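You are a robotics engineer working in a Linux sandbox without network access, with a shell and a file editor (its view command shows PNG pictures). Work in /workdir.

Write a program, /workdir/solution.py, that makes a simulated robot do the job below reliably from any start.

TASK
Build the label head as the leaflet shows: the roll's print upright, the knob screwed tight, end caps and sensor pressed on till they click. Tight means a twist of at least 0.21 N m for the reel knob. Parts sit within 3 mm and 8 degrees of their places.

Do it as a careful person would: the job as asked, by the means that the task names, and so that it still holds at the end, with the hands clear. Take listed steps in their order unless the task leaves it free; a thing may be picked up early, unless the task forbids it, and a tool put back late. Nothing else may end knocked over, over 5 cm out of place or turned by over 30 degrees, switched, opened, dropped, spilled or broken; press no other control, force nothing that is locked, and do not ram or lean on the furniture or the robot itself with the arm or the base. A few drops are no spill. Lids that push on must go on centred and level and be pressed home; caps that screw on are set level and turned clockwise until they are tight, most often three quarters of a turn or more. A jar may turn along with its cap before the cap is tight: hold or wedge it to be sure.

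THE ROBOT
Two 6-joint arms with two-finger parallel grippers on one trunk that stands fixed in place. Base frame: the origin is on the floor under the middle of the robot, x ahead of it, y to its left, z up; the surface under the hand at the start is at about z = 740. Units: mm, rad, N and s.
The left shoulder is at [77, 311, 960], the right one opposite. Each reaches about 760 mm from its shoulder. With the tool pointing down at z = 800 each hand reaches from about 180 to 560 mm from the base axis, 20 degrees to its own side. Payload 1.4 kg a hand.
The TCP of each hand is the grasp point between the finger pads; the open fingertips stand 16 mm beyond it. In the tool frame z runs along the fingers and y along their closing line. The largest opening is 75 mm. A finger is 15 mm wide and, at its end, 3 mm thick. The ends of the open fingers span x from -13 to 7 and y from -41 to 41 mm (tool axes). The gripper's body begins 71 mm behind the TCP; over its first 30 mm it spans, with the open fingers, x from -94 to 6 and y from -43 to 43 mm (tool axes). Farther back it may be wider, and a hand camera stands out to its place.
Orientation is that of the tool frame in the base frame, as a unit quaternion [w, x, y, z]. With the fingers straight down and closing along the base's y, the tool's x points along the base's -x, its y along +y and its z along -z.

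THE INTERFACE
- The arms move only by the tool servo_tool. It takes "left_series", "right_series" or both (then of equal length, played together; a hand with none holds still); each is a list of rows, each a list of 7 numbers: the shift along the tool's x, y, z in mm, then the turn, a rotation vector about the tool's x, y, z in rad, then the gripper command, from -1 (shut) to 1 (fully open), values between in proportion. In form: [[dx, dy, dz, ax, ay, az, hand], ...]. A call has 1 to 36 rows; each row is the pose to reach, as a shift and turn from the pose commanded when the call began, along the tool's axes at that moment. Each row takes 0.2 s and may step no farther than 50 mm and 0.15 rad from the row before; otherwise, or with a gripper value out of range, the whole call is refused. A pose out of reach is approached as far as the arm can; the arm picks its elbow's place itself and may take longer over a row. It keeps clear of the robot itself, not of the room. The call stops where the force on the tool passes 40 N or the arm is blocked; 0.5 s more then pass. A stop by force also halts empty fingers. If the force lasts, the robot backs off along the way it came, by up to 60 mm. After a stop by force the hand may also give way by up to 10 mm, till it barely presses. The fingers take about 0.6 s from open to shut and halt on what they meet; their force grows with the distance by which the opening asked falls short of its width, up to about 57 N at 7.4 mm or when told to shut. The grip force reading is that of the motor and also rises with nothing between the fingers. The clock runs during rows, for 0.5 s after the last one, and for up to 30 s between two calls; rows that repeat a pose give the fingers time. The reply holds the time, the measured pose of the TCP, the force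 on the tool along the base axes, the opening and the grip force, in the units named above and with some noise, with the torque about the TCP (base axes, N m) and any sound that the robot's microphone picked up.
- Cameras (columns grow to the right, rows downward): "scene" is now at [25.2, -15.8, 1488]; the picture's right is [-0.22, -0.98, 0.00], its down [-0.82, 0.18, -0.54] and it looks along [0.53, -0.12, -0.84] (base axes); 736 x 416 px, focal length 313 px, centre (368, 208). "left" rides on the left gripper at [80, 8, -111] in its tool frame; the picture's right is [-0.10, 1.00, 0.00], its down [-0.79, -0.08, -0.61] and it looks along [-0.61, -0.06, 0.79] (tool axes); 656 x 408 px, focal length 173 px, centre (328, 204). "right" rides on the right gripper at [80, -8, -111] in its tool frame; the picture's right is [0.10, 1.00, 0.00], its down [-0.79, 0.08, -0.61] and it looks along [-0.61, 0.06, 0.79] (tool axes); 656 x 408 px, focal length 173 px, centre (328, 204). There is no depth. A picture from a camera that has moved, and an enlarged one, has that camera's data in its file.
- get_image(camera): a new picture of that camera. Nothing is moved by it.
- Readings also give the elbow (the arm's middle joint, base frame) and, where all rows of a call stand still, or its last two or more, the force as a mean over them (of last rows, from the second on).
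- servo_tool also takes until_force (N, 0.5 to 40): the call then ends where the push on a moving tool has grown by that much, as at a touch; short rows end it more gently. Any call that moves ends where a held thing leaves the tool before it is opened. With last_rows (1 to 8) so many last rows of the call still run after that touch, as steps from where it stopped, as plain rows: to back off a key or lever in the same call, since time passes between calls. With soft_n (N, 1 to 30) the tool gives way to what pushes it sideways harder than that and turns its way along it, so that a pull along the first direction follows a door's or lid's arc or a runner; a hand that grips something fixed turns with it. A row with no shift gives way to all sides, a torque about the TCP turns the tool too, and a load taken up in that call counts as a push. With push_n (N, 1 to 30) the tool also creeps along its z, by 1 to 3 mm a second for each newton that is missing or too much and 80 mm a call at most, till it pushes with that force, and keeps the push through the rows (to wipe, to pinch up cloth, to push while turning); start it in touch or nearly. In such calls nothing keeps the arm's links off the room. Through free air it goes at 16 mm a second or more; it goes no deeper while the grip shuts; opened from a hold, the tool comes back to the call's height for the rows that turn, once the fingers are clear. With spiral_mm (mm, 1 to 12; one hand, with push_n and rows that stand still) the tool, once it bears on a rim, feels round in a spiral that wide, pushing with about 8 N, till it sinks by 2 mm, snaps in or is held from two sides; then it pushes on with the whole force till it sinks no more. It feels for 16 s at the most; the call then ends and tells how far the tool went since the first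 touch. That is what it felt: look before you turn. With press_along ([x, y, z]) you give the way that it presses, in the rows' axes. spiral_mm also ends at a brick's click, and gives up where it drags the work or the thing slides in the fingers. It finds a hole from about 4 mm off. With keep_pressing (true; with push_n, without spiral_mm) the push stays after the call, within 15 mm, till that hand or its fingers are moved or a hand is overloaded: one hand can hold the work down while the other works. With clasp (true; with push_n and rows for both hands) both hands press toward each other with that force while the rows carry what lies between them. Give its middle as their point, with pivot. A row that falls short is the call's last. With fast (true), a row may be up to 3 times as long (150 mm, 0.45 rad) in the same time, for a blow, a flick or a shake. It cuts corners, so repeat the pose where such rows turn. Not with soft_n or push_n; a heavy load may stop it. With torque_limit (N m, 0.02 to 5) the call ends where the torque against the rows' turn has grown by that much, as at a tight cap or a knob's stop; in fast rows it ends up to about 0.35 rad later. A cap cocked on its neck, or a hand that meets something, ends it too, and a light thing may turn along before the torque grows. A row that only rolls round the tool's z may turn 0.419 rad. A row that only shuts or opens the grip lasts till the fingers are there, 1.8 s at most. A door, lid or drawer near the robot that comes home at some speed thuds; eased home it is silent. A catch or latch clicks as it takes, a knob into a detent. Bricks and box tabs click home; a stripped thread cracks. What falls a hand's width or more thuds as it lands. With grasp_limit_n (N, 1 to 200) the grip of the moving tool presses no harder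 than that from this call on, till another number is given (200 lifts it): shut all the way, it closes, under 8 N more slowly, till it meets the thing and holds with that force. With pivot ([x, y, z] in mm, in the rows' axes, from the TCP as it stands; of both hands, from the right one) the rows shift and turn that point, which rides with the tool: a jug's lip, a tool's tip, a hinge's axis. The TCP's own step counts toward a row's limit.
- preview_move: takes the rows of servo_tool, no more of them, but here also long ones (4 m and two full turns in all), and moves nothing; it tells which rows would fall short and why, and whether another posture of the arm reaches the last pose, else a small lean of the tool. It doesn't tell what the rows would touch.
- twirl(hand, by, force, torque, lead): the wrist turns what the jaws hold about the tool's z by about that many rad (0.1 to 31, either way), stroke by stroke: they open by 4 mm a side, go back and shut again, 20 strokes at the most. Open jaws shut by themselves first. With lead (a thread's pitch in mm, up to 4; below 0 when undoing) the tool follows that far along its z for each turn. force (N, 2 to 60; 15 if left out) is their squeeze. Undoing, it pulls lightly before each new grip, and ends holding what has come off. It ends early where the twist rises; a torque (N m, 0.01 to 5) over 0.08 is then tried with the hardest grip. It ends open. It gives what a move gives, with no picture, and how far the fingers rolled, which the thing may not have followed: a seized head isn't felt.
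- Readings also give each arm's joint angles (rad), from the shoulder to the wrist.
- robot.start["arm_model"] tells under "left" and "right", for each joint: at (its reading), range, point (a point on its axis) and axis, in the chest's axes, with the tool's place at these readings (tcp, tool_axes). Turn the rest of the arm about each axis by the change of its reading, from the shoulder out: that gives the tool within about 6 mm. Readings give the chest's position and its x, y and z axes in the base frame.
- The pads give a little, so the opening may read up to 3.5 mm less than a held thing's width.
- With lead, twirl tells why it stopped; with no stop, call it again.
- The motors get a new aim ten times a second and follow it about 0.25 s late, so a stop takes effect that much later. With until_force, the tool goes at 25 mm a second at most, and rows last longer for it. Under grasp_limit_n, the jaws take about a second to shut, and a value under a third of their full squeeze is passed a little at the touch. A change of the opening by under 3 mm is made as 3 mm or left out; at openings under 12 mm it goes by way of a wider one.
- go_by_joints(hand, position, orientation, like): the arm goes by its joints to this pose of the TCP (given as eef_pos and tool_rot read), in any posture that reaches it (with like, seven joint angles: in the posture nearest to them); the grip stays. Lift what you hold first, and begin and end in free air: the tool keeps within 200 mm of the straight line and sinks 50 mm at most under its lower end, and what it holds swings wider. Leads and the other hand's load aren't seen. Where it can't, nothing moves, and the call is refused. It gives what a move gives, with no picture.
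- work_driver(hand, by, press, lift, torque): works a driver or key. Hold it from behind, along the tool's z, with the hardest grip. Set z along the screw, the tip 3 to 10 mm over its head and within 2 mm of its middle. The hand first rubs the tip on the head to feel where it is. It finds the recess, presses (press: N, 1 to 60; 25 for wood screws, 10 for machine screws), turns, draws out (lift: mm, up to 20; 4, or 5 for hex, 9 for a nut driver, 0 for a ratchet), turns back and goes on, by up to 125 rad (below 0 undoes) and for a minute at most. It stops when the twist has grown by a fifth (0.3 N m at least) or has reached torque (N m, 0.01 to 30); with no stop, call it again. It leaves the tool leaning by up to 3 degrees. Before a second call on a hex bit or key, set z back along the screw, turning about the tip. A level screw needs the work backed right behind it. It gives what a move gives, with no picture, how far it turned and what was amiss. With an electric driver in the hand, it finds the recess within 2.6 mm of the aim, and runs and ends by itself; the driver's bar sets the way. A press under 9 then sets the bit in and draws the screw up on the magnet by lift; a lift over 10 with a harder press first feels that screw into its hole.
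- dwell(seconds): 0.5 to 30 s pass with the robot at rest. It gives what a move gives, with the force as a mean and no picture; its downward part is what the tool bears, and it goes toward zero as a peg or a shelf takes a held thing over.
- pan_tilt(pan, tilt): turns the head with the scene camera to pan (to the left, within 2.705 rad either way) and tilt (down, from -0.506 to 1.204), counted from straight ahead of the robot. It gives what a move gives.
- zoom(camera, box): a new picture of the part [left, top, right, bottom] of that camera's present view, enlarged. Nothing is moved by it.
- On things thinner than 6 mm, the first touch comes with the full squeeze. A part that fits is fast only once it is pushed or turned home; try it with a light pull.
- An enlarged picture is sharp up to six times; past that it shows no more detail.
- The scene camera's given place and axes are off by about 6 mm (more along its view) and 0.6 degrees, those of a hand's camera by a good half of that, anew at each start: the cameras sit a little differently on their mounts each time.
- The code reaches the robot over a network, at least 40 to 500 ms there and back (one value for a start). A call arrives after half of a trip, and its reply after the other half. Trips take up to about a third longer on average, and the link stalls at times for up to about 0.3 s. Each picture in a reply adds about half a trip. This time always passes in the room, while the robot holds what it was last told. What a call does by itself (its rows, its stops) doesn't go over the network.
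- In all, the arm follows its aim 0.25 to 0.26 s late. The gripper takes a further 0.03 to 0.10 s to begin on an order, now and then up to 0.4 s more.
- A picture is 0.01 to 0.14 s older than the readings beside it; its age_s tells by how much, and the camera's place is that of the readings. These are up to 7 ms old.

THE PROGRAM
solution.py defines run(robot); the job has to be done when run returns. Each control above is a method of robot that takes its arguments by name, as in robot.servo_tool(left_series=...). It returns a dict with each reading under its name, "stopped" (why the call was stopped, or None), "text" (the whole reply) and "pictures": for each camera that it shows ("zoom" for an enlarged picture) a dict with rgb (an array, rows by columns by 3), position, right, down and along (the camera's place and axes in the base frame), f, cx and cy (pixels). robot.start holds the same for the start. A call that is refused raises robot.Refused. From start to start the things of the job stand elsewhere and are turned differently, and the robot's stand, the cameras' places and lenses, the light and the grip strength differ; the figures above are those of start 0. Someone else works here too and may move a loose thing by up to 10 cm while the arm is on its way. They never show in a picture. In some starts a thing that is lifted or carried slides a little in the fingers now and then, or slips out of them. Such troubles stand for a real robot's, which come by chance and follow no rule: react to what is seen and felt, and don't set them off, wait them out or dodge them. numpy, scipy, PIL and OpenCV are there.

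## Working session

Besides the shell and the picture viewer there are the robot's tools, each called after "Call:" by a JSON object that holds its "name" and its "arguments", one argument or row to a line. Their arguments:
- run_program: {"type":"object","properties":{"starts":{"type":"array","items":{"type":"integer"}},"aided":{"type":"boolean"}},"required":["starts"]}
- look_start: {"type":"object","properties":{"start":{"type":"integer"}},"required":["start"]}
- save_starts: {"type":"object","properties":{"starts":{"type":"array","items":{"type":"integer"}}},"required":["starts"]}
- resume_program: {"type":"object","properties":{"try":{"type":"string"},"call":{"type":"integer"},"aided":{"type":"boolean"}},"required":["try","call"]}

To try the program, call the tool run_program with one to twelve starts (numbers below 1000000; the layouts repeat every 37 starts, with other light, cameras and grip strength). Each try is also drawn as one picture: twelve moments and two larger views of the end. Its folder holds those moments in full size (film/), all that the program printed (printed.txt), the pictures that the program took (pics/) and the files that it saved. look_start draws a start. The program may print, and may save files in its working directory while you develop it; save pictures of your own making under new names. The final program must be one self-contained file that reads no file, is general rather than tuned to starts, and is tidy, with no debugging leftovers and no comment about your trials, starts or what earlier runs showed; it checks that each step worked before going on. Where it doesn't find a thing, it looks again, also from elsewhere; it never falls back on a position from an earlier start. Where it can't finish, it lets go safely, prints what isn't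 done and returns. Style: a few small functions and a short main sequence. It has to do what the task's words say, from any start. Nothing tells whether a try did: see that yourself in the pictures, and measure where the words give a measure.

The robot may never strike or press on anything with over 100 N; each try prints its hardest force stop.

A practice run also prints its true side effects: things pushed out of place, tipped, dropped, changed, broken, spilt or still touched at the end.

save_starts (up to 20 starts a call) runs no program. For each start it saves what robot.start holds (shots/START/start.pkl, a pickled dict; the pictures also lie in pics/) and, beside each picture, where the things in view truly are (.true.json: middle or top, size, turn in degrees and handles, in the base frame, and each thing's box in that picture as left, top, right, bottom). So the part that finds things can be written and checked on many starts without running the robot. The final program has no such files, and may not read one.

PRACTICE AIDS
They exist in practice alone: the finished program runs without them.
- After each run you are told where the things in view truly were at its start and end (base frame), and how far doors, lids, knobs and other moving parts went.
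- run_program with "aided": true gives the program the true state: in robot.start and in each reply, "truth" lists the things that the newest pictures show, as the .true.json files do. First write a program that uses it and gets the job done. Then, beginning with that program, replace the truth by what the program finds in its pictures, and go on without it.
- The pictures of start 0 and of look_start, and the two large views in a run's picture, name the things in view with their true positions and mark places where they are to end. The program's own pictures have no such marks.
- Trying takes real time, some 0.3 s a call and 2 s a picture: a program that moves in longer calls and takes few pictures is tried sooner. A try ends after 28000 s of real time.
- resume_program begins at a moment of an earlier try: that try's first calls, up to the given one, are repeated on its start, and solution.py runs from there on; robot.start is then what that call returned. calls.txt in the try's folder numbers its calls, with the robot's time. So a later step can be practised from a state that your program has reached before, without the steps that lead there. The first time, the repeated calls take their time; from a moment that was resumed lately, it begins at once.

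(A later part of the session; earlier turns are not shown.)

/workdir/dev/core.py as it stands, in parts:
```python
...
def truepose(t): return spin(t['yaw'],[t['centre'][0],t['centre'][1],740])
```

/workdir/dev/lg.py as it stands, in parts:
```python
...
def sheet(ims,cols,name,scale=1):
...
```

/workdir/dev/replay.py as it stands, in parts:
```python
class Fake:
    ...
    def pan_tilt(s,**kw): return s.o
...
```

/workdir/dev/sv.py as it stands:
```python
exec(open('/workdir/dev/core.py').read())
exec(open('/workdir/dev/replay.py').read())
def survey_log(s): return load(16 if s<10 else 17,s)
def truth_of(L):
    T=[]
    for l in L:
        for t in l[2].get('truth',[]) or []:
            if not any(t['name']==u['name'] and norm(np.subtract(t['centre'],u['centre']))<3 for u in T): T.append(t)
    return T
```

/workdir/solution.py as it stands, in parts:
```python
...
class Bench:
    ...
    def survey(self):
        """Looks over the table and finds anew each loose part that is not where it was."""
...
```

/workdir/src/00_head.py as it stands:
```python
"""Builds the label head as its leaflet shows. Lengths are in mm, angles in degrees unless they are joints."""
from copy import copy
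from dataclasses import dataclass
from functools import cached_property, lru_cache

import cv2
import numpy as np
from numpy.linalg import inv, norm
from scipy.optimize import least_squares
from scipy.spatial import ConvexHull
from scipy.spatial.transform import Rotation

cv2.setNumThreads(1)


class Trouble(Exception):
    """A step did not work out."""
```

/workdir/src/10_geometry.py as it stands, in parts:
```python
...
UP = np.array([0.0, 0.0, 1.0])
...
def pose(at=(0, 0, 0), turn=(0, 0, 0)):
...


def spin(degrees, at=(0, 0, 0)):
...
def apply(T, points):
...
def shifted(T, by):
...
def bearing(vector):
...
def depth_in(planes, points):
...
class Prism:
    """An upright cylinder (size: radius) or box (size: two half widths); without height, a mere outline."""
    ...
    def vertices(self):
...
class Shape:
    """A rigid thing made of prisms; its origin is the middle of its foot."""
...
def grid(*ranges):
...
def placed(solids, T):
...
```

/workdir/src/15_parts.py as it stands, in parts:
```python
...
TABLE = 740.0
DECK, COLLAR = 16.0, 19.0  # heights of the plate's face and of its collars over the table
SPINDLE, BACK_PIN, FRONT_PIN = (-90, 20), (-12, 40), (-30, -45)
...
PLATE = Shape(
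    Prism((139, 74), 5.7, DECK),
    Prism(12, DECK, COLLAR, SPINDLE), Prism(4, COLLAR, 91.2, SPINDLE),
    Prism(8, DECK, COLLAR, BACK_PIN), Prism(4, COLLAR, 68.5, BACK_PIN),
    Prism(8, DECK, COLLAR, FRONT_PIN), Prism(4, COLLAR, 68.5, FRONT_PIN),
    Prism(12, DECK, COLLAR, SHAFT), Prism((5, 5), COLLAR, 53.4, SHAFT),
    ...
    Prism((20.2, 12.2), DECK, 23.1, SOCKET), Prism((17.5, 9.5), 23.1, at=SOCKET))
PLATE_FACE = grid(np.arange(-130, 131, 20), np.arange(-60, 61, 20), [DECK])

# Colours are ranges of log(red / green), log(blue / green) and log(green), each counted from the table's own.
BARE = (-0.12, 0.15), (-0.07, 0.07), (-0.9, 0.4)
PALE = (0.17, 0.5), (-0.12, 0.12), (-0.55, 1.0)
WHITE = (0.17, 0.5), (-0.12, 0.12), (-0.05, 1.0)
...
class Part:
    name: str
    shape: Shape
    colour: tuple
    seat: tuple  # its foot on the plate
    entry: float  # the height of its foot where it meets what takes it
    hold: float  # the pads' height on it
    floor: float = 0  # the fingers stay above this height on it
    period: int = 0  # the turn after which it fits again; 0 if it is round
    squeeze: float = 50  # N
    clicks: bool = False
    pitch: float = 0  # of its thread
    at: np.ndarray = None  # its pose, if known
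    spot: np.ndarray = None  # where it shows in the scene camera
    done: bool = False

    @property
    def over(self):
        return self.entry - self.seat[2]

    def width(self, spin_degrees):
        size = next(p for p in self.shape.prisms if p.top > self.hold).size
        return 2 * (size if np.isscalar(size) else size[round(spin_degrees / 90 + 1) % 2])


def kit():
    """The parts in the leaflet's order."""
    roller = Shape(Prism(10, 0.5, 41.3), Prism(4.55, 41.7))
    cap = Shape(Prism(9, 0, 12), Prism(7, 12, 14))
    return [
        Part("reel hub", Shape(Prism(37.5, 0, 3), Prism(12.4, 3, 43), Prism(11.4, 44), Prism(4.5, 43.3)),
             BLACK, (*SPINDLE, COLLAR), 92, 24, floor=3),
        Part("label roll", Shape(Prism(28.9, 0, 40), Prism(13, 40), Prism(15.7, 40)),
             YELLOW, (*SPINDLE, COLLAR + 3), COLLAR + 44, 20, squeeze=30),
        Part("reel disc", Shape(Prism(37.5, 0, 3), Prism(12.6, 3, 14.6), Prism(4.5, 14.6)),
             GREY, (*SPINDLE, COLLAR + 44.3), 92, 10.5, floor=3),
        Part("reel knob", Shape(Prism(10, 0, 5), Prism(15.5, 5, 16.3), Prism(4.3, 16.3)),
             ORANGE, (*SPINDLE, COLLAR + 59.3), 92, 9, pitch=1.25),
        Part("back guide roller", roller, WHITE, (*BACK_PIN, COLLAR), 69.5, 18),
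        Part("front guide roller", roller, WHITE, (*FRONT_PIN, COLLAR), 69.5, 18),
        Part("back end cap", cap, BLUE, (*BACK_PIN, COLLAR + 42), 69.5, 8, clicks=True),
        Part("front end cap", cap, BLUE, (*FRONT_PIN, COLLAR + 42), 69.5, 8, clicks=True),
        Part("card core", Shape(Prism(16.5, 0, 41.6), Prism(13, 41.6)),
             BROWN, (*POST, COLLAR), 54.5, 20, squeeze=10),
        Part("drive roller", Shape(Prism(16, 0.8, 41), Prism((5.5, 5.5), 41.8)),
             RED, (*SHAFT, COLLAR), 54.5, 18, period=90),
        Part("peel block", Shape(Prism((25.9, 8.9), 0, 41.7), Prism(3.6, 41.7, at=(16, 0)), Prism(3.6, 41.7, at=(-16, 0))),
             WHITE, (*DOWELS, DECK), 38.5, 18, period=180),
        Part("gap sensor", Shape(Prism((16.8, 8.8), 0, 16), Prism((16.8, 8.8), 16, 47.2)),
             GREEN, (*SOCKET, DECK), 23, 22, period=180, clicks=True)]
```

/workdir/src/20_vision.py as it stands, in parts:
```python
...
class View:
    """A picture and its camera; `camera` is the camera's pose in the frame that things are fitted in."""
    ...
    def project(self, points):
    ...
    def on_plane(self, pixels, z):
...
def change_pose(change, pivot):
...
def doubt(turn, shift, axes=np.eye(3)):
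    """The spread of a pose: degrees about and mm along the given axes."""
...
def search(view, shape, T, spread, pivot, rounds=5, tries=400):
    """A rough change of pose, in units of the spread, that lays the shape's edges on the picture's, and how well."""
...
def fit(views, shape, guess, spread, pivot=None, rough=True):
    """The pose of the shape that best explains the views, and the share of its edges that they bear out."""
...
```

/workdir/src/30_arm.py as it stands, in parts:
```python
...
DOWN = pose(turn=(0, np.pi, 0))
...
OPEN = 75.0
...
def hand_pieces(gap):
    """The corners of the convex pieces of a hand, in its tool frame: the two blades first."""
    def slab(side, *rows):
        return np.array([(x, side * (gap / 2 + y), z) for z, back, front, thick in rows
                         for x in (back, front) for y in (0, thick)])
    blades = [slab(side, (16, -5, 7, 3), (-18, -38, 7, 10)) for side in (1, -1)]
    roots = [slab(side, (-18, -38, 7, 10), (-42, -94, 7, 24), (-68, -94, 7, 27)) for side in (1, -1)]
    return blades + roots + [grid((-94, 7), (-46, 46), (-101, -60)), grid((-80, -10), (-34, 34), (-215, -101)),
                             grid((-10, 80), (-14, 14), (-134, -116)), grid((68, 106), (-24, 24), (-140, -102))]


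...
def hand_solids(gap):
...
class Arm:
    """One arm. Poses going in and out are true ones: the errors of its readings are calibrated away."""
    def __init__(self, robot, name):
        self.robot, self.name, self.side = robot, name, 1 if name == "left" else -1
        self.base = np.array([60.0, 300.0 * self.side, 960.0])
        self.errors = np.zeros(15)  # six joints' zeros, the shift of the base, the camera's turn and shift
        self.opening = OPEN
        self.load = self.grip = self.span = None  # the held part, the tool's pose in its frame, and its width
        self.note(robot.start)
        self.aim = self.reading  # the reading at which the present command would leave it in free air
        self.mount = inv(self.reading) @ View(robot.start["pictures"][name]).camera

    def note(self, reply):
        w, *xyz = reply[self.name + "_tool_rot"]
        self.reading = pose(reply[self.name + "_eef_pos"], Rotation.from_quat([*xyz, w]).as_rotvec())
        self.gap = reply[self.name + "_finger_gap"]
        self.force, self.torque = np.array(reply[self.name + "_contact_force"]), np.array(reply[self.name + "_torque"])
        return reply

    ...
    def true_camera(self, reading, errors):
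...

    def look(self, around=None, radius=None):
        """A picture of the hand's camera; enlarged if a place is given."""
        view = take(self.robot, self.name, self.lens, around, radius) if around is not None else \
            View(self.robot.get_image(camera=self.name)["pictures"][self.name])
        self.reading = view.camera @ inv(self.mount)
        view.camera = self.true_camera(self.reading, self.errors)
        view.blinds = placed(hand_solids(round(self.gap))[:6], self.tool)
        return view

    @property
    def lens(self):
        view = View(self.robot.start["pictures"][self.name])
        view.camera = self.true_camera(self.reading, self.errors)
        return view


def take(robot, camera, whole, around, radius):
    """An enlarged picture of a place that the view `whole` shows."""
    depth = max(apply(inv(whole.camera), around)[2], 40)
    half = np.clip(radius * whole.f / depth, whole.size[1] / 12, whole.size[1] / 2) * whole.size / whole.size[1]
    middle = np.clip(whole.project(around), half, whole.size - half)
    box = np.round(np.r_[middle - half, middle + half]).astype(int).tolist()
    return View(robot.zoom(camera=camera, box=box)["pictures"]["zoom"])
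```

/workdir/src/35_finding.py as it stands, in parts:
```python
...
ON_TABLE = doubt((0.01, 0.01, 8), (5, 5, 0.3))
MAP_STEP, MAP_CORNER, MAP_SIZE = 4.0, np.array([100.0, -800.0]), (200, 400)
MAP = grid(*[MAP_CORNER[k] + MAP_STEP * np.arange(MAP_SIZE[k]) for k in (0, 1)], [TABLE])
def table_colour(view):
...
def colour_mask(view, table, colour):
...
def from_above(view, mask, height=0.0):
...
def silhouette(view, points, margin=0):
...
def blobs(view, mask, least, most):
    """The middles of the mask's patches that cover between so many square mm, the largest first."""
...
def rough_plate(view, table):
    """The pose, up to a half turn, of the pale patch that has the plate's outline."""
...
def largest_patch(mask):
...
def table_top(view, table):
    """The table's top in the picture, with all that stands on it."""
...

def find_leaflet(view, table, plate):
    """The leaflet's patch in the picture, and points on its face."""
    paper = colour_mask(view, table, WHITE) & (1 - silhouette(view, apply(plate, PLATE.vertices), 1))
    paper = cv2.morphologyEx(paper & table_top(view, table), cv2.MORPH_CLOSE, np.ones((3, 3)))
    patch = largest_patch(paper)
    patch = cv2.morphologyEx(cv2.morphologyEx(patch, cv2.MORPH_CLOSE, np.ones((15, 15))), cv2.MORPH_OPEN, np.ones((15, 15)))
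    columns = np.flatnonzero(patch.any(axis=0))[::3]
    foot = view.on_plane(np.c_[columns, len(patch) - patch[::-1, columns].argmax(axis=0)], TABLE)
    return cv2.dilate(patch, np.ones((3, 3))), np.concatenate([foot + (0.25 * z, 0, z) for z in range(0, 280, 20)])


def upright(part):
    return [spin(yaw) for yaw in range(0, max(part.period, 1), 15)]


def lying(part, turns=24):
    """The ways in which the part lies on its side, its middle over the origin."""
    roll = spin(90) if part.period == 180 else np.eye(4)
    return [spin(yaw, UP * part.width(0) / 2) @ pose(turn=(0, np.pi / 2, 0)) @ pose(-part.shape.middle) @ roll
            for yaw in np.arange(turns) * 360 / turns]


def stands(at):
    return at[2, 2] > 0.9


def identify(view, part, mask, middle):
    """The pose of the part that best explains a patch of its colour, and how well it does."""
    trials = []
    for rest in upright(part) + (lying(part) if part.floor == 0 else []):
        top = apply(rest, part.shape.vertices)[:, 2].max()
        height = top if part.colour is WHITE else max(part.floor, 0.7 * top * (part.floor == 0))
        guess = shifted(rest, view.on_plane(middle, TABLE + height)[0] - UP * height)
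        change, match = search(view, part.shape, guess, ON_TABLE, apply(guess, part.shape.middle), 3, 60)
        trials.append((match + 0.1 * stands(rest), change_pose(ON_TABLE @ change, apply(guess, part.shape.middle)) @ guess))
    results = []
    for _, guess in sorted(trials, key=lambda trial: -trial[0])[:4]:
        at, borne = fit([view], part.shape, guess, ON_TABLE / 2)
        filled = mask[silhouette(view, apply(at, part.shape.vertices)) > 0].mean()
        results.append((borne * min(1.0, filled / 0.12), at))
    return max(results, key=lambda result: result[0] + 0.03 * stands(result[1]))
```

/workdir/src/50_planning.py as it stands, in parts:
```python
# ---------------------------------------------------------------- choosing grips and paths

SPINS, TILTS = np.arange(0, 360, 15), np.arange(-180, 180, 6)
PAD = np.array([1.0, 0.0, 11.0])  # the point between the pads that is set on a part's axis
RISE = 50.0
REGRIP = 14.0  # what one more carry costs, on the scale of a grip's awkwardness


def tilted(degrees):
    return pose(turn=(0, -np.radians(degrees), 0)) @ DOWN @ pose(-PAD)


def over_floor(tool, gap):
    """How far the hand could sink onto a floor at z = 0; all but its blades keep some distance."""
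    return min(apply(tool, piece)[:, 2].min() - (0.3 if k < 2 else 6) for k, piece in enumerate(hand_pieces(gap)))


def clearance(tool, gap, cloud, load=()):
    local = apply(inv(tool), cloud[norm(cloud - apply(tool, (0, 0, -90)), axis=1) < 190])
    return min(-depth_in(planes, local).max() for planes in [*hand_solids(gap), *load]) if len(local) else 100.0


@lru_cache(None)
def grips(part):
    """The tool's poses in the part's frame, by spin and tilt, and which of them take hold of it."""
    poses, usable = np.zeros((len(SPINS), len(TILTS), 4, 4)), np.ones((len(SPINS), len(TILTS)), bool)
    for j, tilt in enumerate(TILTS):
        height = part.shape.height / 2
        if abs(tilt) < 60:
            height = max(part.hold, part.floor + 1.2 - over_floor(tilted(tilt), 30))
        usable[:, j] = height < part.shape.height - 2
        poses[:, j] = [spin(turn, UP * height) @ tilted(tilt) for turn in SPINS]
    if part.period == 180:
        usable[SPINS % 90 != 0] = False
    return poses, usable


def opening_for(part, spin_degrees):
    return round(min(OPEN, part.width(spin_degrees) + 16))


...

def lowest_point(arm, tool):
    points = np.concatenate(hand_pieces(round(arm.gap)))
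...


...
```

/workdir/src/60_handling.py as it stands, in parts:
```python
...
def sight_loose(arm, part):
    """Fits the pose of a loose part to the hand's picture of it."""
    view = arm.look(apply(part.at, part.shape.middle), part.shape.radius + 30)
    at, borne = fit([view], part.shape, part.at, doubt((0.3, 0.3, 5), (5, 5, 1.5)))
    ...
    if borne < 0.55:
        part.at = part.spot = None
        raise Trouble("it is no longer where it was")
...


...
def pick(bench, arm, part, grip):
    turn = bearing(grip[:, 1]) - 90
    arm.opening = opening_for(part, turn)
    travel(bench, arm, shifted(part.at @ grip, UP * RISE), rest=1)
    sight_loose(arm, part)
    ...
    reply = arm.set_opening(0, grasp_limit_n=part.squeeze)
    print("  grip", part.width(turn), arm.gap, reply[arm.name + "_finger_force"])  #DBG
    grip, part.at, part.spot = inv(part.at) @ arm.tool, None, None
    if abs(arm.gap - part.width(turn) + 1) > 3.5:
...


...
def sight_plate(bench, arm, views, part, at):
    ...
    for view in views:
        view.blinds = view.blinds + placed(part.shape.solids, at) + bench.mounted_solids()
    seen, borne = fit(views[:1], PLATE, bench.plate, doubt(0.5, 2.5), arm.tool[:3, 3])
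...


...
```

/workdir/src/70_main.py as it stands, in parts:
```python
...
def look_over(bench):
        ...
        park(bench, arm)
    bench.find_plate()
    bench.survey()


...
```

```bash
cd /workdir && cp -r src src_v1 && python - <<'EOF'
import re
def sub(f,a,b,n=1):
    s=open(f).read(); assert a in s,(f,a); open(f,'w').write(s.replace(a,b,n))
f='src/15_parts.py'
sub(f,'''PLATE_FACE = grid(np.arange(-130, 131, 20), np.arange(-60, 61, 20), [DECK])
''','''PLATE_FACE = grid(np.arange(-130, 131, 20), np.arange(-60, 61, 20), [DECK])
LEAFLET = Shape(Prism((0.3, 210), 0, 297))
LEAFLET_FACE = grid([0], np.arange(-210, 211, 14), np.arange(0, 300, 18))
''')
sub(f,'''    spot: np.ndarray = None  # where it shows in the scene camera
''','')
sub(f,'''    def width(self, spin_degrees):
        size = next(p for p in self.shape.prisms if p.top > self.hold).size
        return 2 * (size if np.isscalar(size) else size[round(spin_degrees / 90 + 1) % 2])
''','''    @property
    def corners(self):
        return apply(self.at, self.shape.vertices)

    @property
    def middle(self):
        return apply(self.at, self.shape.middle)

    def width(self, grip):
        """How wide it is between the fingers."""
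        return np.ptp(self.shape.vertices[self.shape.vertices[:, 2] >= self.floor] @ grip[:3, 1])
''')
sub(f,'92, 24, floor=3)','92, 24, floor=3.1)')
sub(f,'92, 10.5, floor=3)','92, 10.5, floor=3.1)')
sub(f,'cap = Shape(Prism(9, 0, 12), Prism(7, 12, 14))','cap = Shape(Prism(9, 0, 12), Prism(7, 12, 14), Prism(4, 0))')
sub(f,'Shape(Prism(10, 0.5, 41.3), Prism(4.55, 41.7))','Shape(Prism(10, 0.5, 41.3), Prism(4.55, 41.7), Prism(4.55, 0.1))')
sub(f,'Shape(Prism((16.8, 8.8), 0, 16), Prism((16.8, 8.8), 16, 47.2)),','''Shape(Prism((16.8, 8.8), 0, 16), *[Prism((16.8, 3), 16, 47.2, (0, y)) for y in (-5.8, 5.8)]),''')
f='src/30_arm.py'
sub(f,'''    roots = [slab(side, (-18, -38, 7, 10), (-42, -94, 7, 24), (-68, -94, 7, 27)) for side in (1, -1)]
    return blades + roots + [grid((-94, 7), (-46, 46), (-101, -60)), grid((-80, -10), (-34, 34), (-215, -101)),
                             grid((-10, 80), (-14, 14), (-134, -116)), grid((68, 106), (-24, 24), (-140, -102))]
''','''    roots = [slab(side, (-18, -38, 7, 10), (-42, -72, 7, 24), (-60, -94, 7, 27)) for side in (1, -1)]
    camera = np.array([(x, y, z) for x, z in ((102, -124), (80, -104), (60, -125), (85, -145)) for y in (-28, 28)])
    return blades + roots + [grid((-94, 7), (-45, 45), (-101, -60)), grid((-80, -10), (-34, 34), (-215, -101)),
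                             grid((-10, 80), (-14, 14), (-134, -116)), camera]
''')
s=open(f).read()
i=s.index('    def look(self')
s=s[:i]+'''    def look(self, around=None, radius=None):
        """A picture of the hand's camera; enlarged if a place is given."""
        self.lens.camera = self.true_camera(self.reading, self.errors)
        view = take(self.robot, self.name, self.lens, around, radius)
        self.reading = view.camera @ inv(self.mount)
        view.camera = self.true_camera(self.reading, self.errors)
        view.blinds = placed(hand_solids(round(self.gap))[:6], self.tool)
        return view


class Head:
    """The scene camera."""

    def __init__(self, robot):
        self.robot, self.lens, self.error = robot, None, np.eye(4)

    def look(self, around=None, radius=None):
        view = take(self.robot, "scene", self.lens, around, radius)
        view.camera = view.camera @ self.error
        if around is None:
            self.lens = view
        return view


def take(robot, camera, lens, around, radius):
    """A picture of all that a camera shows, or an enlarged one of a place; `lens` is an earlier whole view."""
    if around is None:
        return View(robot.get_image(camera=camera)["pictures"][camera])
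    depth = max(apply(inv(lens.camera), around)[2], 40)
    half = np.clip(radius * lens.f / depth, lens.size[1] / 12, lens.size[1] / 2) * lens.size / lens.size[1]
    middle = np.clip(lens.project(around), half, lens.size - half)
    box = np.round(np.r_[middle - half, middle + half]).astype(int).tolist()
    return View(robot.zoom(camera=camera, box=box)["pictures"]["zoom"])


'''
s=s.replace('''        self.mount = inv(self.reading) @ View(robot.start["pictures"][name]).camera
''','''        self.lens = View(robot.start["pictures"][name])
        self.mount = inv(self.reading) @ self.lens.camera
''')
s=s.replace('''        self.opening = OPEN
        self.load''','''        self.opening, self.heard = OPEN, ""
        self.load''')
s=s.replace('''        self.gap = reply[self.name + "_finger_gap"]
''','''        self.gap = reply[self.name + "_finger_gap"]
        self.heard += reply.get("heard") or ""
''')
open(f,'w').write(s)

f='src/35_finding.py'
s=open(f).read()
i=s.index('def find_leaflet')
s=s[:i]+'''def find_leaflet(view, table, plate):
    """The pose of the leaflet's face."""
    paper = colour_mask(view, table, WHITE) & table_top(view, table) & ~silhouette(view, apply(plate, PLATE.vertices), 1)
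    patch = largest_patch(cv2.morphologyEx(paper, cv2.MORPH_CLOSE, np.ones((3, 3))))
    for operation in (cv2.MORPH_CLOSE, cv2.MORPH_OPEN):
        patch = cv2.morphologyEx(patch, operation, np.ones((15, 15)))
    columns = np.flatnonzero(patch.any(axis=0))
    foot = view.on_plane(np.c_[columns, len(patch) - 0.5 - patch[::-1, columns].argmax(axis=0)], TABLE)
    slope, x, *_ = theilslopes(foot[:, 0], foot[:, 1])
    foot = foot[abs(foot[:, 0] - x - slope * foot[:, 1]) < 15]
    rough = spin(-bearing((1, slope)), (foot[0] + foot[-1]) / 2) @ pose(turn=(0, np.radians(25), 0))
    return fit([view], LEAFLET, rough, doubt((0.3, 1, 3), (8, 12, 1)), rough[:3, 3])[0]


def resting(part, turn):
    """The part turned so, with its middle over the origin and its lowest point at z = 0."""
    at = turn @ pose(-part.shape.middle)
    return shifted(at, -UP * apply(at, part.shape.vertices)[:, 2].min())


def upright(part, step=15):
    return [spin(yaw) for yaw in range(0, max(part.period, 1), step)]


def lying(part, step=15):
    on_side = pose(turn=(0, np.pi / 2, 0)) @ spin(90)
    return [resting(part, spin(yaw) @ on_side) for yaw in range(0, 360, step)] if part.floor == 0 else []


def inverted(part):
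    return [resting(part, rest @ DOWN) for rest in upright(part)] if part.has_top else []


def stands(at):
    return at[2, 2] > 0.9


def identify(view, part, mask, place):
    """The pose of the part that best explains a patch of its colour, and how well it does."""
    trials = []
    for rest in upright(part) + lying(part) + inverted(part):
        top = apply(rest, part.shape.vertices)[:, 2].max()
        height = top if part.colour is WHITE else part.floor or 0.7 * top
        guess = shifted(rest, view.on_plane(view.project(place), TABLE + height)[0] - UP * height)
        change, match = search(view, part.shape, guess, ON_TABLE, apply(guess, part.shape.middle), 3, 60)
        trials.append((match + 0.2 * stands(rest), change_pose(ON_TABLE @ change, apply(guess, part.shape.middle)) @ guess))
    results = []
    for _, guess in sorted(trials, key=lambda trial: -trial[0])[:6]:
        at, borne = fit([view], part.shape, guess, ON_TABLE / 2)
        filled = mask[silhouette(view, apply(at, part.shape.vertices)) > 0].mean()
        results.append((borne * min(1.0, filled / 0.12), at))
    return max(results, key=lambda result: result[0] + 0.1 * stands(result[1]))


'''
open(f,'w').write(s)
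sub('src/00_head.py','from scipy.spatial.transform import Rotation\n','from scipy.spatial.transform import Rotation\nfrom scipy.stats import theilslopes\n')
f='src/15_parts.py'
sub(f,'''    clicks: bool = False
''','''    has_top: bool = False  # it can be told from itself upside down, and can stand so
    clicks: bool = False
''')
sub(f,'COLLAR + 44, 20, squeeze=30)','COLLAR + 44, 20, squeeze=30, has_top=True)')
sub(f,'92, 9, pitch=1.25)','92, 9, has_top=True, pitch=1.25)')
sub(f,'69.5, 8, clicks=True)','69.5, 8, has_top=True, clicks=True)',2)
sub(f,'period=180, clicks=True)','period=180, has_top=True, clicks=True)')
sub(f,'Shape(Prism(28.9, 0, 40), Prism(13, 40), Prism(15.7, 40))','Shape(Prism(28.9, 0, 12), Prism(28.9, 12, 40), *[Prism(r, z) for r in (13, 15.7) for z in (0, 40)])')
EOF
cat > src/40_bench.py <<'EOF'
# ---------------------------------------------------------------- what is known of the bench

SHELF = np.r_[grid((100, 130, 160), np.arange(-415, 416, 20), (860, 893)),
              grid((70, 115), (-345, -320, -300, -280, -255, 255, 280, 300, 320, 345), (920, 950, 980, 1010))]


class Bench:
    def __init__(self, robot):
        self.robot, self.parts = robot, kit()
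        self.head, self.arms = Head(robot), [Arm(robot, "left"), Arm(robot, "right")]
        self.plate = self.leaflet = None  # their poses
        self.free = None  # for each cell of the map, how far the bare table reaches round it

    def obstacles(self, without=None):
        clouds = [SHELF] + [apply(p.at, p.shape.cloud) for p in self.parts if p.at is not None and p is not without]
        if self.plate is not None:
            clouds += [apply(self.plate, np.r_[PLATE.cloud, PLATE_FACE]), apply(self.leaflet, LEAFLET_FACE)]
        return np.concatenate(clouds)

    def mounted_solids(self, plate):
        return [s for p in self.parts if p.done for s in placed(p.shape.solids, plate @ inv(self.plate) @ p.at)]

    def move_plate(self, seen):
        plate = spin(bearing(seen[:, 0]), (*seen[:2, 3], TABLE))
        for part in self.parts:
            if part.done:
                part.at = plate @ inv(self.plate) @ part.at
        self.plate = plate

    def fit_plate(self, view, guess):
        view.blinds = self.mounted_solids(guess)
        seen, _ = fit([view], PLATE, guess, doubt((0.6, 0.6, 2), 6))
        view.blinds = self.mounted_solids(seen)
        return fit([view], PLATE, seen, doubt(1, 10), rough=False)

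    def find_plate(self):
        """Finds the plate and the leaflet, and levels the scene camera by the plate."""
        for pan in (0.0, 0.15, -0.15):
            self.robot.pan_tilt(pan=pan, tilt=1.0)
            whole = self.head.look()
            rough = rough_plate(whole, table_colour(whole))
            for guesses in ([] if self.plate is None else [[self.plate]]) + [[rough, rough @ spin(180)]]:
                view = self.head.look(guesses[0][:3, 3] + 30 * UP, 150)
                seen, borne = max((self.fit_plate(view, guess) for guess in guesses), key=lambda result: result[1])
                print("  find plate", seen[:3, 3].round(1), round(borne, 2))  #DBG
                if borne > 0.65:
                    self.move_plate(seen)
                    levelling = inv(view.camera) @ self.plate @ inv(seen) @ view.camera
                    self.head.error, whole.camera = self.head.error @ levelling, whole.camera @ levelling
                    self.leaflet = find_leaflet(whole, table_colour(whole), self.plate)
                    return whole
        raise Trouble("the plate is not to be seen")

    def open_table(self, view, table):
        """Where the view shows the table, or loose things on it."""
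        covers = [apply(self.leaflet, LEAFLET.vertices), apply(self.plate, PLATE.vertices[:8])]
        covers += [p.corners for p in self.parts if p.done]
        return table_top(view, table) & ~np.bitwise_or.reduce([silhouette(view, cover, 1) for cover in covers])

    def take_stock(self, whole):
        """Maps the bare table, and forgets the place of each loose part that has left it."""
        table = table_colour(whole)
        bare = from_above(whole, colour_mask(whole, table, BARE) & table_top(whole, table))
        self.free = cv2.distanceTransform(cv2.medianBlur(bare, 3), cv2.DIST_L2, 3) * MAP_STEP
        in_sight = self.open_table(whole, table)
        for part in self.parts:
            if part.at is not None and not part.done:
                patch = silhouette(whole, part.corners) & in_sight
                if (colour_mask(whole, table, part.colour) & patch).sum() < 0.1 * patch.sum() - 1:
                    part.at = None

    def seek(self, eye, whole):
        """Looks for the parts whose place is not known, in a whole view of the head or a hand."""
        table, close_ups = table_colour(whole), {}
        in_sight = self.open_table(whole, table)
        for part in sorted((p for p in self.parts if p.at is None), key=lambda p: -p.shape.radius):
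            best, size = 0.55, part.shape.radius * max(part.shape.radius, part.shape.height)
            known = [silhouette(whole, p.corners) for p in self.parts if p.at is not None]
            for spot in blobs(whole, colour_mask(whole, table, part.colour) & in_sight, 0.5 * part.shape.radius ** 2, 6 * size):
                place, (column, row) = whole.on_plane(spot, TABLE + 20)[0], np.round(spot).astype(int)
                if best > 0.8 or any(k[row, column] for k in known) or min(norm(place - a.base) for a in self.arms) > 850:
                    continue
                key = next((key for key in close_ups if norm(spot - key) < 5), tuple(spot))
                view = close_ups[key] = close_ups.get(key) or eye.look(place, 75)
                borne, at = identify(view, part, colour_mask(view, table, part.colour), place)
                print("  seek", part.name, place.round(), round(borne, 2), at[:3, 3].round(), round(at[2, 2], 1))  #DBG
                if borne > best:
                    best, part.at = borne, at


EOF
python - <<'EOF'
f='/workdir/src/50_planning.py'
s=open(f).read()
j=s.index('def lowest_point')
s='''# ---------------------------------------------------------------- choosing grips and paths

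TILTS = np.r_[-180:48:6, 48:66:3, 66:180:6]
PAD = np.array([1.0, 0.0, 11.0])  # the point between the pads that is set on a part's axis
LEAST_SLACK, AMPLE_SLACK = (0.1, 0.1, 0.16, 0.04, 0.1, 0.08), (0.3, 0.3, 0.6, 0.2, 0.4, 0.6)
RISE = 50.0
REGRIP = 14.0  # what one more carry costs, on the scale of a grip's awkwardness


def tilted(degrees):
    return pose(turn=(0, -np.radians(degrees), 0)) @ DOWN @ pose(-PAD)


def over_table(tools, gap=30):
    """Whether the hand stays over the table; all but its blades keep some distance."""
    return np.all([(tools[..., 2, :3] @ piece.T).min(axis=-1) + tools[..., 2, 3] > TABLE + (-1 if k < 2 else 2.5)
                   for k, piece in enumerate(hand_pieces(gap))], axis=0)


def clearance(tool, gap, cloud, load=()):
    local = apply(inv(tool), cloud[norm(cloud - apply(tool, (0, 0, -90)), axis=1) < 190])
    return min(-depth_in(planes, local).max() for planes in [*hand_solids(gap), *load]) if len(local) else 100.0


@lru_cache(None)
def grips(part):
    """The tool's poses in the part's frame; those of one column are alike by the part's symmetry."""
    top, period, columns = part.shape.height, part.period or 15, []
    for tilt in TILTS:
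        lowest = max(part.hold, part.floor + 1.4 - apply(tilted(tilt), hand_pieces(0)[0])[:, 2].min())
        for height in np.arange(lowest, top - 2, 7) if abs(tilt) <= 66 else [top / 2]:
            columns += [spin(turn, UP * height) @ tilted(tilt) for turn in range(0, period, 90 if period == 180 else 15)]
        if period == 180:
            columns.append(pose(part.shape.middle, (np.pi / 2, 0, 0)) @ tilted(tilt))
    return np.array([spin(turn) @ np.array(columns) for turn in range(0, 360, period)])


def opening_for(part, grip):
    return round(min(OPEN, part.width(grip) + 16))


def posture_costs(arm, part, at, rise):
    """How awkward each grip is for the arm, with the part at a pose from which it is lifted; infinite if impossible."""
    tools, costs = at @ grips(part), np.full(grips(part).shape[:2], np.inf)
    level = (abs(tools[..., 2, 1]) < 0.12) & (tools[..., 2, 2] < -0.4) & over_table(tools)
    tools, heights = tools[level], grips(part)[level][:, 2] @ np.r_[PAD, 1]
    slack = np.minimum(arm.slack(tools), arm.slack(shifted(tools, UP * rise)))
    awkward = (np.arccos(np.clip(-tools[:, 2, 2], -1, 1)) / 0.28) ** 2 + ((heights - part.hold) / 8) ** 2
    awkward += ((np.maximum(0, AMPLE_SLACK - slack) / 0.25) ** 2).sum(axis=1)
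    costs[level] = np.where((slack > LEAST_SLACK).all(axis=1), awkward, np.inf)
    return costs


def best_grips(part, at, costs, cloud, rise):
    """For each column of grips the least cost, with that for tight quarters added, and the row that has it."""
    best, rows = np.full(costs.shape[1], np.inf), np.zeros(costs.shape[1], int)
    cloud = cloud[norm(cloud[:, :2] - at[:2, 3], axis=1) < 240]
    for cost, row, column in sorted(zip(costs[costs < np.inf], *np.nonzero(costs < np.inf))):
        if cost < best[column] - 0.5:
            tool, gap = at @ grips(part)[row, column], opening_for(part, grips(part)[row, column])
            room = min(clearance(shifted(tool, UP * lift), gap, cloud) for lift in (0, rise))
            cost += (max(0, 18 - room) / 5) ** 2
            if room > 3 and cost < best[column]:
                best[column], rows[column] = cost, row
    return best, rows


def table_grips(arm, part, at, cloud):
    return best_grips(part, at, posture_costs(arm, part, at, RISE), cloud, RISE)


def approach_height(part):
    """How far over its seat a part has to be to pass over its pin."""
    return (93 if part.seat[:2] == SPINDLE else part.entry) - part.seat[2] + 8


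def seat_grips(arm, part, seat, cloud):
    costs = posture_costs(arm, part, seat, approach_height(part))
    costs[grips(part)[..., 2, 0] > 0.6] = np.inf
    costs += 20 * (grips(part)[..., 2, 0] > 0.22)  # from above, the camera sees little of the pin
    if part.pitch:
        costs += 60 / np.maximum(np.isfinite(costs).sum(axis=0) - 2, 1e-3)
    best, rows = best_grips(part, seat, costs, cloud[norm(cloud[:, :2] - seat[:2, 3], axis=1) > 40], approach_height(part))
    return 2 * best, rows


def free_places(bench, part):
    """Bare places on the table near the middle and near where each arm works best."""
    room = bench.free.ravel()
    cloud = bench.obstacles(part)[::5]
    places = []
    for best in ((300, 0), (400, 0), (430, 230), (430, -230), (400, 400), (400, -400)):
        score = norm(MAP[:, :2] - best, axis=1) - 3 * np.minimum(room, 90)
        for cell in np.argsort(np.where(room > part.shape.radius + 25, score, np.inf))[:4000:20]:
            if room[cell] > part.shape.radius + 25 and norm(cloud - MAP[cell], axis=1).min() > part.shape.radius + 35:
                places.append(MAP[cell])
                break
    return places


def plan(bench, part):
    """The next carry toward the part's seat, if there is a way: the arm, the grip, the goal, and whether that is the seat."""
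    cloud, places = bench.obstacles(part), [part.at, bench.plate @ pose(part.seat)]
    options = [[grips_at(arm, part, at, cloud) for arm in bench.arms] for grips_at, at in zip((table_grips, seat_grips), places)]
    if np.array(options)[:, :, 0].sum(axis=0).min() > REGRIP:
        rests = upright(part, 30) + ([] if stands(part.at) else lying(part, 30))
        places += [shifted(rest, place) for place in free_places(bench, part) for rest in rests]
        options += [[table_grips(arm, part, at, cloud) for arm in bench.arms] for at in places[2:]]
    costs, rows = np.moveaxis(np.array(options), 2, 0)
    carry = np.array([(costs + start).min(axis=(1, 2)) for start in costs]) + REGRIP
    to_seat = np.where(np.arange(len(places)) == 1, 0, np.inf)
    for _ in range(4):
        to_seat = np.minimum(to_seat, (carry + to_seat).min(axis=1))
    then = 1 + np.argmin((carry[0] + to_seat)[1:])
    if carry[0, then] + to_seat[then] == np.inf:
        return None
    side, column = np.unravel_index(np.argmin(costs[0] + costs[then]), costs[0].shape)
    take, put = grips(part)[rows[[0, then], side, column].astype(int), column]
    print("  plan", part.name, bench.arms[side].name, "tilt", round(np.degrees(np.arcsin(-(part.at @ take)[2, 0]))), round(np.degrees(np.arcsin(-(places[then] @ put)[2, 0]))), "h", round(apply(take, PAD)[2]), "cost", round(carry[0, then] - REGRIP, 1), round(to_seat[then], 1), "from", part.at[:3, 3].round(), "to", places[then][:3, 3].round())  #DBG
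    return bench.arms[side], take, places[then] @ put @ inv(take), then == 1


def refuge(bench, arm):
    """A pose on the table in which the arm can set down what it holds."""
    part, cloud, options = arm.load, bench.obstacles(), []
    rests = [spin(yaw) for yaw in range(0, 360, 15)] + [rest @ spin(half) for rest in lying(part) for half in (0, 180)]
    for at in [shifted(rest, place) for place in free_places(bench, part) for rest in rests]:
        tool, gap = at @ arm.grip, round(arm.span + 14)
        slack = min(arm.slack(tool).min(), arm.slack(shifted(tool, UP * RISE)).min())
        if slack > 0.05 and over_table(shifted(tool, UP * 3), gap) and clearance(tool, gap, cloud) > 8:
            options.append((min(slack, 0.4) - tool[2, 2] + stands(at), at))
    if not options:
        raise Trouble(f"there is no place to set the {part.name} down")
    return max(options, key=lambda option: option[0])[1]


'''+s[j:]
open(f,'w').write(s)
def sub(f,a,b,n=1):
    s=open(f).read(); assert a in s,(f,a); open(f,'w').write(s.replace(a,b,n))
f='/workdir/src/60_handling.py'
sub(f,'''    turn = bearing(grip[:, 1]) - 90
    arm.opening = opening_for(part, turn)
''','''    width, arm.opening = part.width(grip), opening_for(part, grip)
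''')
sub(f,'part.width(turn)','width',2)
sub(f,'part.at = part.spot = None','part.at = None')
sub(f,'grip, part.at, part.spot = inv(part.at) @ arm.tool, None, None','grip, part.at = inv(part.at) @ arm.tool, None')
sub(f,'bench.mounted_solids()','bench.mounted_solids(bench.plate)')
sub(f,'arm.look(apply(part.at, part.shape.middle), part.shape.radius + 30)','arm.look(part.middle, part.shape.radius + 30)',2)
sub('/workdir/src/70_main.py','''    bench.find_plate()
    bench.survey()
''','''    whole = bench.find_plate()
    bench.take_stock(whole)
    bench.seek(bench.head, whole)
''')
EOF
cat > dev/t7.py <<'EOF'
# offline survey on the logged pictures: zooms are served from the nearest logged zoom, else cut from the whole picture
exec(open('/workdir/dev/sv.py').read())
import io,contextlib,time
NAMES={'reel hub':'reel hub','label roll':'narrow label roll','back guide roller':'guide roller','front guide roller':'guide roller','back end cap':'end cap','front end cap':'end cap'}
class Served(Fake):
    def __init__(s,L):
        super().__init__(L[0][2],[]); s.whole=[l[2]['pictures']['scene'] for l in L if l[0]=='get_image'][-1]
        s.zooms=[(np.array(l[1]['box']),l[2]['pictures']['zoom']) for l in L if l[0]=='zoom']; s.fake=0
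    def get_image(s,camera): return {'pictures':{camera:s.whole}}
    def zoom(s,camera,box):
        d,k=min((abs(b-box).max(),k) for k,(b,p) in enumerate(s.zooms))
        if d<12: return {'pictures':{'zoom':s.zooms[k][1]}}
        s.fake+=1; w=s.whole; z=w['rgb'].shape[1]/(box[2]-box[0]); p=dict(w)
        p['rgb']=cv2.resize(w['rgb'][box[1]:box[3],box[0]:box[2]],None,fx=z,fy=z,interpolation=cv2.INTER_CUBIC); p['f']=w['f']*z; p['cx']=(w['cx']-box[0])*z; p['cy']=(w['cy']-box[1])*z
        return {'pictures':{'zoom':p}}
if __name__=='__main__':
  for s in (map(int,sys.argv[1:]) if sys.argv[1:] else range(20)):
    L=survey_log(s); T=truth_of(L); r=Served(L); b=Bench(r); buf=io.StringIO(); t0=time.time()
    with contextlib.redirect_stdout(buf):
        w=b.find_plate(); b.take_stock(w); b.seek(b.head,w)
    if len(sys.argv)==2: print(buf.getvalue())
    tp=[t for t in T if t['name']=='label head plate'][0]; C=truepose(tp)@inv(b.plate); out=[]; state=dict(plate=truepose(tp),leaflet=C@b.leaflet,free=b.free,at=[])
    used=[]
    for p in b.parts:
        ts=[t for t in T if t['name']==NAMES.get(p.name,p.name) and not any(t is u for u in used)]
        if p.at is not None:
            t=min(ts,key=lambda t:norm(apply(C,p.middle)-t['centre'])); e=norm(apply(C,p.middle)-t['centre'])
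            at=C@p.at
            if p.name=='gap sensor':
                dy=(bearing(-at[:,2])-t['yaw']-90+180)%360-180
                if abs(dy)>5: out.append(f'sensor yaw {dy:.0f}')
            elif not stands(at): out.append(p.name+' not upright')
            if e>6: out.append(f'{p.name} off {e:.0f}')
        else: out.append('MISSING '+p.name); t=ts[0]
        used.append(t)
        state['at'].append(truepose(t)@pose(UP*8.8,(np.pi/2,0,0))@pose(-p.shape.middle) if p.name=='gap sensor' else truepose(t))
    pickle.dump(state,open(f'/workdir/dev/state{s}.pkl','wb'))
    before=[p.at is None for p in b.parts]; b.take_stock(w)
    out+=['LOST '+p.name for p,x in zip(b.parts,before) if p.at is None and not x]
    lb=fit([w],LEAFLET,b.leaflet,doubt(.1,.5),rough=False)[1]
    print(s,f'{time.time()-t0:.0f}s leaflet',(C@b.leaflet)[:2,3].round(),round(bearing(b.leaflet[:,0])),round(lb,2),'fake',r.fake,out,flush=True)
EOF
python dev/t7.py
```

```text
0 6s leaflet [749. -53.] -1 0.92 fake 1 []
1 6s leaflet [798. -98.] 13 0.78 fake 1 ['LOST back guide roller']
2 5s leaflet [699. -57.] 3 0.85 fake 1 []
3 6s leaflet [750. -64.] 14 0.92 fake 1 []
4 6s leaflet [675.   1.] 4 0.87 fake 1 []
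5 7s leaflet [681. -62.] 18 0.89 fake 2 []
6 6s leaflet [708.  65.] -2 0.93 fake 1 []
7 5s leaflet [700.  86.] 2 0.9 fake 1 ['MISSING front guide roller']
8 6s leaflet [631. -54.] 5 0.8 fake 2 []
9 6s leaflet [700. -81.] 5 0.92 fake 2 []
10 7s leaflet [788.   5.] 8 0.88 fake 3 ['front guide roller not upright', 'front guide roller off 690']
11 5s leaflet [736.  33.] 14 0.91 fake 2 []
12 6s leaflet [776. -68.] 0 0.88 fake 1 []
13 6s leaflet [ 749. -117.] -3 0.89 fake 2 ['label roll not upright']
14 7s leaflet [751. -59.] 2 0.9 fake 2 []
15 5s leaflet [755. -61.] 9 0.93 fake 1 []
16 5s leaflet [692. -16.] -6 0.81 fake 1 []
17 6s leaflet [720.  82.] -5 0.91 fake 1 []
18 7s leaflet [732.  46.] -2 0.92 fake 3 []
19 6s leaflet [ 683. -131.] 0 0.89 fake 1 ['label roll not upright']
```

```bash
cd /workdir && python dev/t7.py 10 | grep -i "roller"; cat > dev/t6.py <<'EOF'
exec(open('/workdir/dev/t7.py').read().split("if __name__")[0])
ims=[]
for s in range(20):
    L=survey_log(s); T=truth_of(L); r=Served(L); b=Bench(r)
    with contextlib.redirect_stdout(io.StringIO()): w=b.find_plate()
    tp=[t for t in T if t['name']=='label head plate'][0]; C=truepose(tp)@inv(b.plate); tab=table_colour(w)
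    o=''
    for t in T:
        if t['name']=='guide roller':
            at=inv(C)@truepose(t); px=w.project(apply(at,UP*41)); c,rw=np.round(px).astype(int)
            col=np.log(cv2.GaussianBlur(w.rgb,(0,0),0.6)+8.0)-tab
            sil=silhouette(w,apply(at,b.parts[4].shape.vertices))>0
            v=col[sil]; k=np.argsort(-v[:,1])[:6]; top=v[k].mean(0); side=np.median(v,0)
            o+=f" top {top[0]-top[1]:.2f} {top[2]-top[1]:.2f} {top[1]:.2f} side {side[0]-side[1]:.2f} {side[2]-side[1]:.2f} {side[1]:.2f} nW {colour_mask(w,tab,WHITE)[sil].sum()} nP {colour_mask(w,tab,PALE)[sil].sum()} /{sil.sum()} |"
            ims.append(cv2.resize(w.rgb[rw-14:rw+16,c-15:c+15],None,fx=5,fy=5,interpolation=cv2.INTER_NEAREST))
    print(s,o)
sheet(ims,10,'a')
EOF
python dev/t6.py
```

```text
  seek drive roller [ 384. -300.  760.] 0.98 [ 381. -299.  741.] 1.0
  seek back guide roller [756.  22. 760.] 0.41 [770.   7. 749.] 0.0
  seek back guide roller [459. 396. 760.] 0.73 [446. 385. 740.] 1.0
  seek back guide roller [681.  72. 760.] 0.82 [662.  69. 740.] 1.0
  seek front guide roller [756.  22. 760.] 0.41 [770.   7. 749.] 0.0
  seek front guide roller [459. 396. 760.] 0.73 [446. 385. 740.] 1.0
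  seek front guide roller [ 826. -203.  760.] 0.73 [ 803. -191.  750.] -0.0
  seek front guide roller [666. 637. 760.] 0.32 [688. 648. 750.] -0.0
10 7s leaflet [788.   5.] 8 0.88 fake 3 ['front guide roller not upright', 'front guide roller off 690']
0  top 0.28 0.02 0.30 side 0.04 0.00 -0.08 nW 35 nP 39 /119 | top 0.27 0.01 0.27 side 0.05 0.00 -0.14 nW 29 nP 33 /109 |
1  top 0.32 0.01 0.37 side 0.07 0.00 -0.16 nW 34 nP 39 /106 | top 0.32 0.02 0.56 side 0.11 0.01 -0.15 nW 55 nP 62 /143 |
2  top 0.30 0.04 0.35 side 0.05 0.00 -0.06 nW 27 nP 30 /95 | top 0.27 0.02 0.29 side 0.03 0.00 -0.06 nW 25 nP 26 /90 |
3  top 0.29 0.04 0.42 side 0.07 0.00 -0.10 nW 48 nP 55 /130 | top 0.28 0.04 0.42 side 0.08 -0.00 -0.07 nW 46 nP 51 /139 |
4  top 0.27 0.02 0.28 side 0.07 0.00 -0.16 nW 32 nP 36 /101 | top 0.26 0.03 0.41 side 0.06 0.01 -0.06 nW 36 nP 39 /120 |
5  top 0.30 0.06 0.40 side 0.06 0.01 -0.05 nW 38 nP 41 /112 | top 0.32 0.07 0.43 side 0.18 0.01 -0.05 nW 50 nP 58 /109 |
6  top 0.30 0.01 0.38 side 0.05 0.01 -0.06 nW 41 nP 48 /160 | top 0.31 0.01 0.38 side 0.06 0.00 -0.08 nW 42 nP 49 /150 |
7  top 0.16 0.00 -0.03 side 0.04 0.01 -0.22 nW 3 nP 17 /80 | top 0.28 0.02 0.48 side 0.10 0.01 -0.08 nW 26 nP 30 /84 |
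8  top 0.32 0.03 0.45 side 0.12 0.01 -0.19 nW 52 nP 59 /142 | top 0.29 0.02 0.34 side 0.06 0.01 -0.16 nW 34 nP 35 /124 |
9  top 0.32 0.02 0.26 side 0.11 0.01 -0.05 nW 47 nP 56 /118 | top 0.29 0.02 0.24 side 0.09 0.02 -0.08 nW 36 nP 41 /111 |
10  top 0.23 0.01 0.30 side 0.08 -0.00 -0.08 nW 33 nP 36 /115 | top 0.24 0.01 0.20 side 0.01 0.00 -0.11 nW 19 nP 21 /90 |
11  top 0.28 0.03 0.40 side 0.04 -0.00 -0.06 nW 26 nP 27 /81 | top 0.22 0.01 0.10 side 0.08 0.00 -0.18 nW 13 nP 18 /82 |
12  top 0.29 0.02 0.36 side 0.04 0.01 -0.03 nW 33 nP 35 /102 | top 0.30 0.02 0.36 side 0.11 0.01 -0.06 nW 33 nP 40 /104 |
13  top 0.29 0.02 0.30 side 0.07 0.01 -0.14 nW 30 nP 34 /84 | top 0.26 0.02 0.26 side 0.07 -0.00 -0.15 nW 26 nP 30 /78 |
14  top 0.29 0.03 0.37 side 0.16 0.01 -0.04 nW 36 nP 41 /104 | top 0.26 0.01 0.23 side -0.01 0.01 -0.11 nW 21 nP 23 /79 |
15  top 0.26 0.00 0.18 side 0.02 -0.01 -0.18 nW 22 nP 30 /100 | top 0.24 0.00 0.16 side 0.01 0.00 -0.20 nW 18 nP 23 /96 |
16  top 0.26 0.01 0.22 side 0.08 -0.00 -0.21 nW 25 nP 32 /107 | top 0.27 0.01 0.33 side 0.11 -0.00 -0.11 nW 29 nP 35 /110 |
17  top 0.24 -0.01 0.18 side 0.05 -0.01 -0.10 nW 18 nP 24 /98 | top 0.27 -0.00 0.30 side 0.06 -0.01 -0.07 nW 19 nP 21 /99 |
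18  top 0.26 0.01 0.10 side 0.05 -0.00 -0.17 nW 22 nP 32 /123 | top 0.26 0.04 0.36 side 0.03 -0.00 -0.09 nW 36 nP 41 /138 |
19  top 0.26 0.02 0.37 side 0.05 0.01 -0.17 nW 23 nP 25 /94 | top 0.28 0.03 0.38 side 0.07 0.01 -0.16 nW 26 nP 29 /92 |
```

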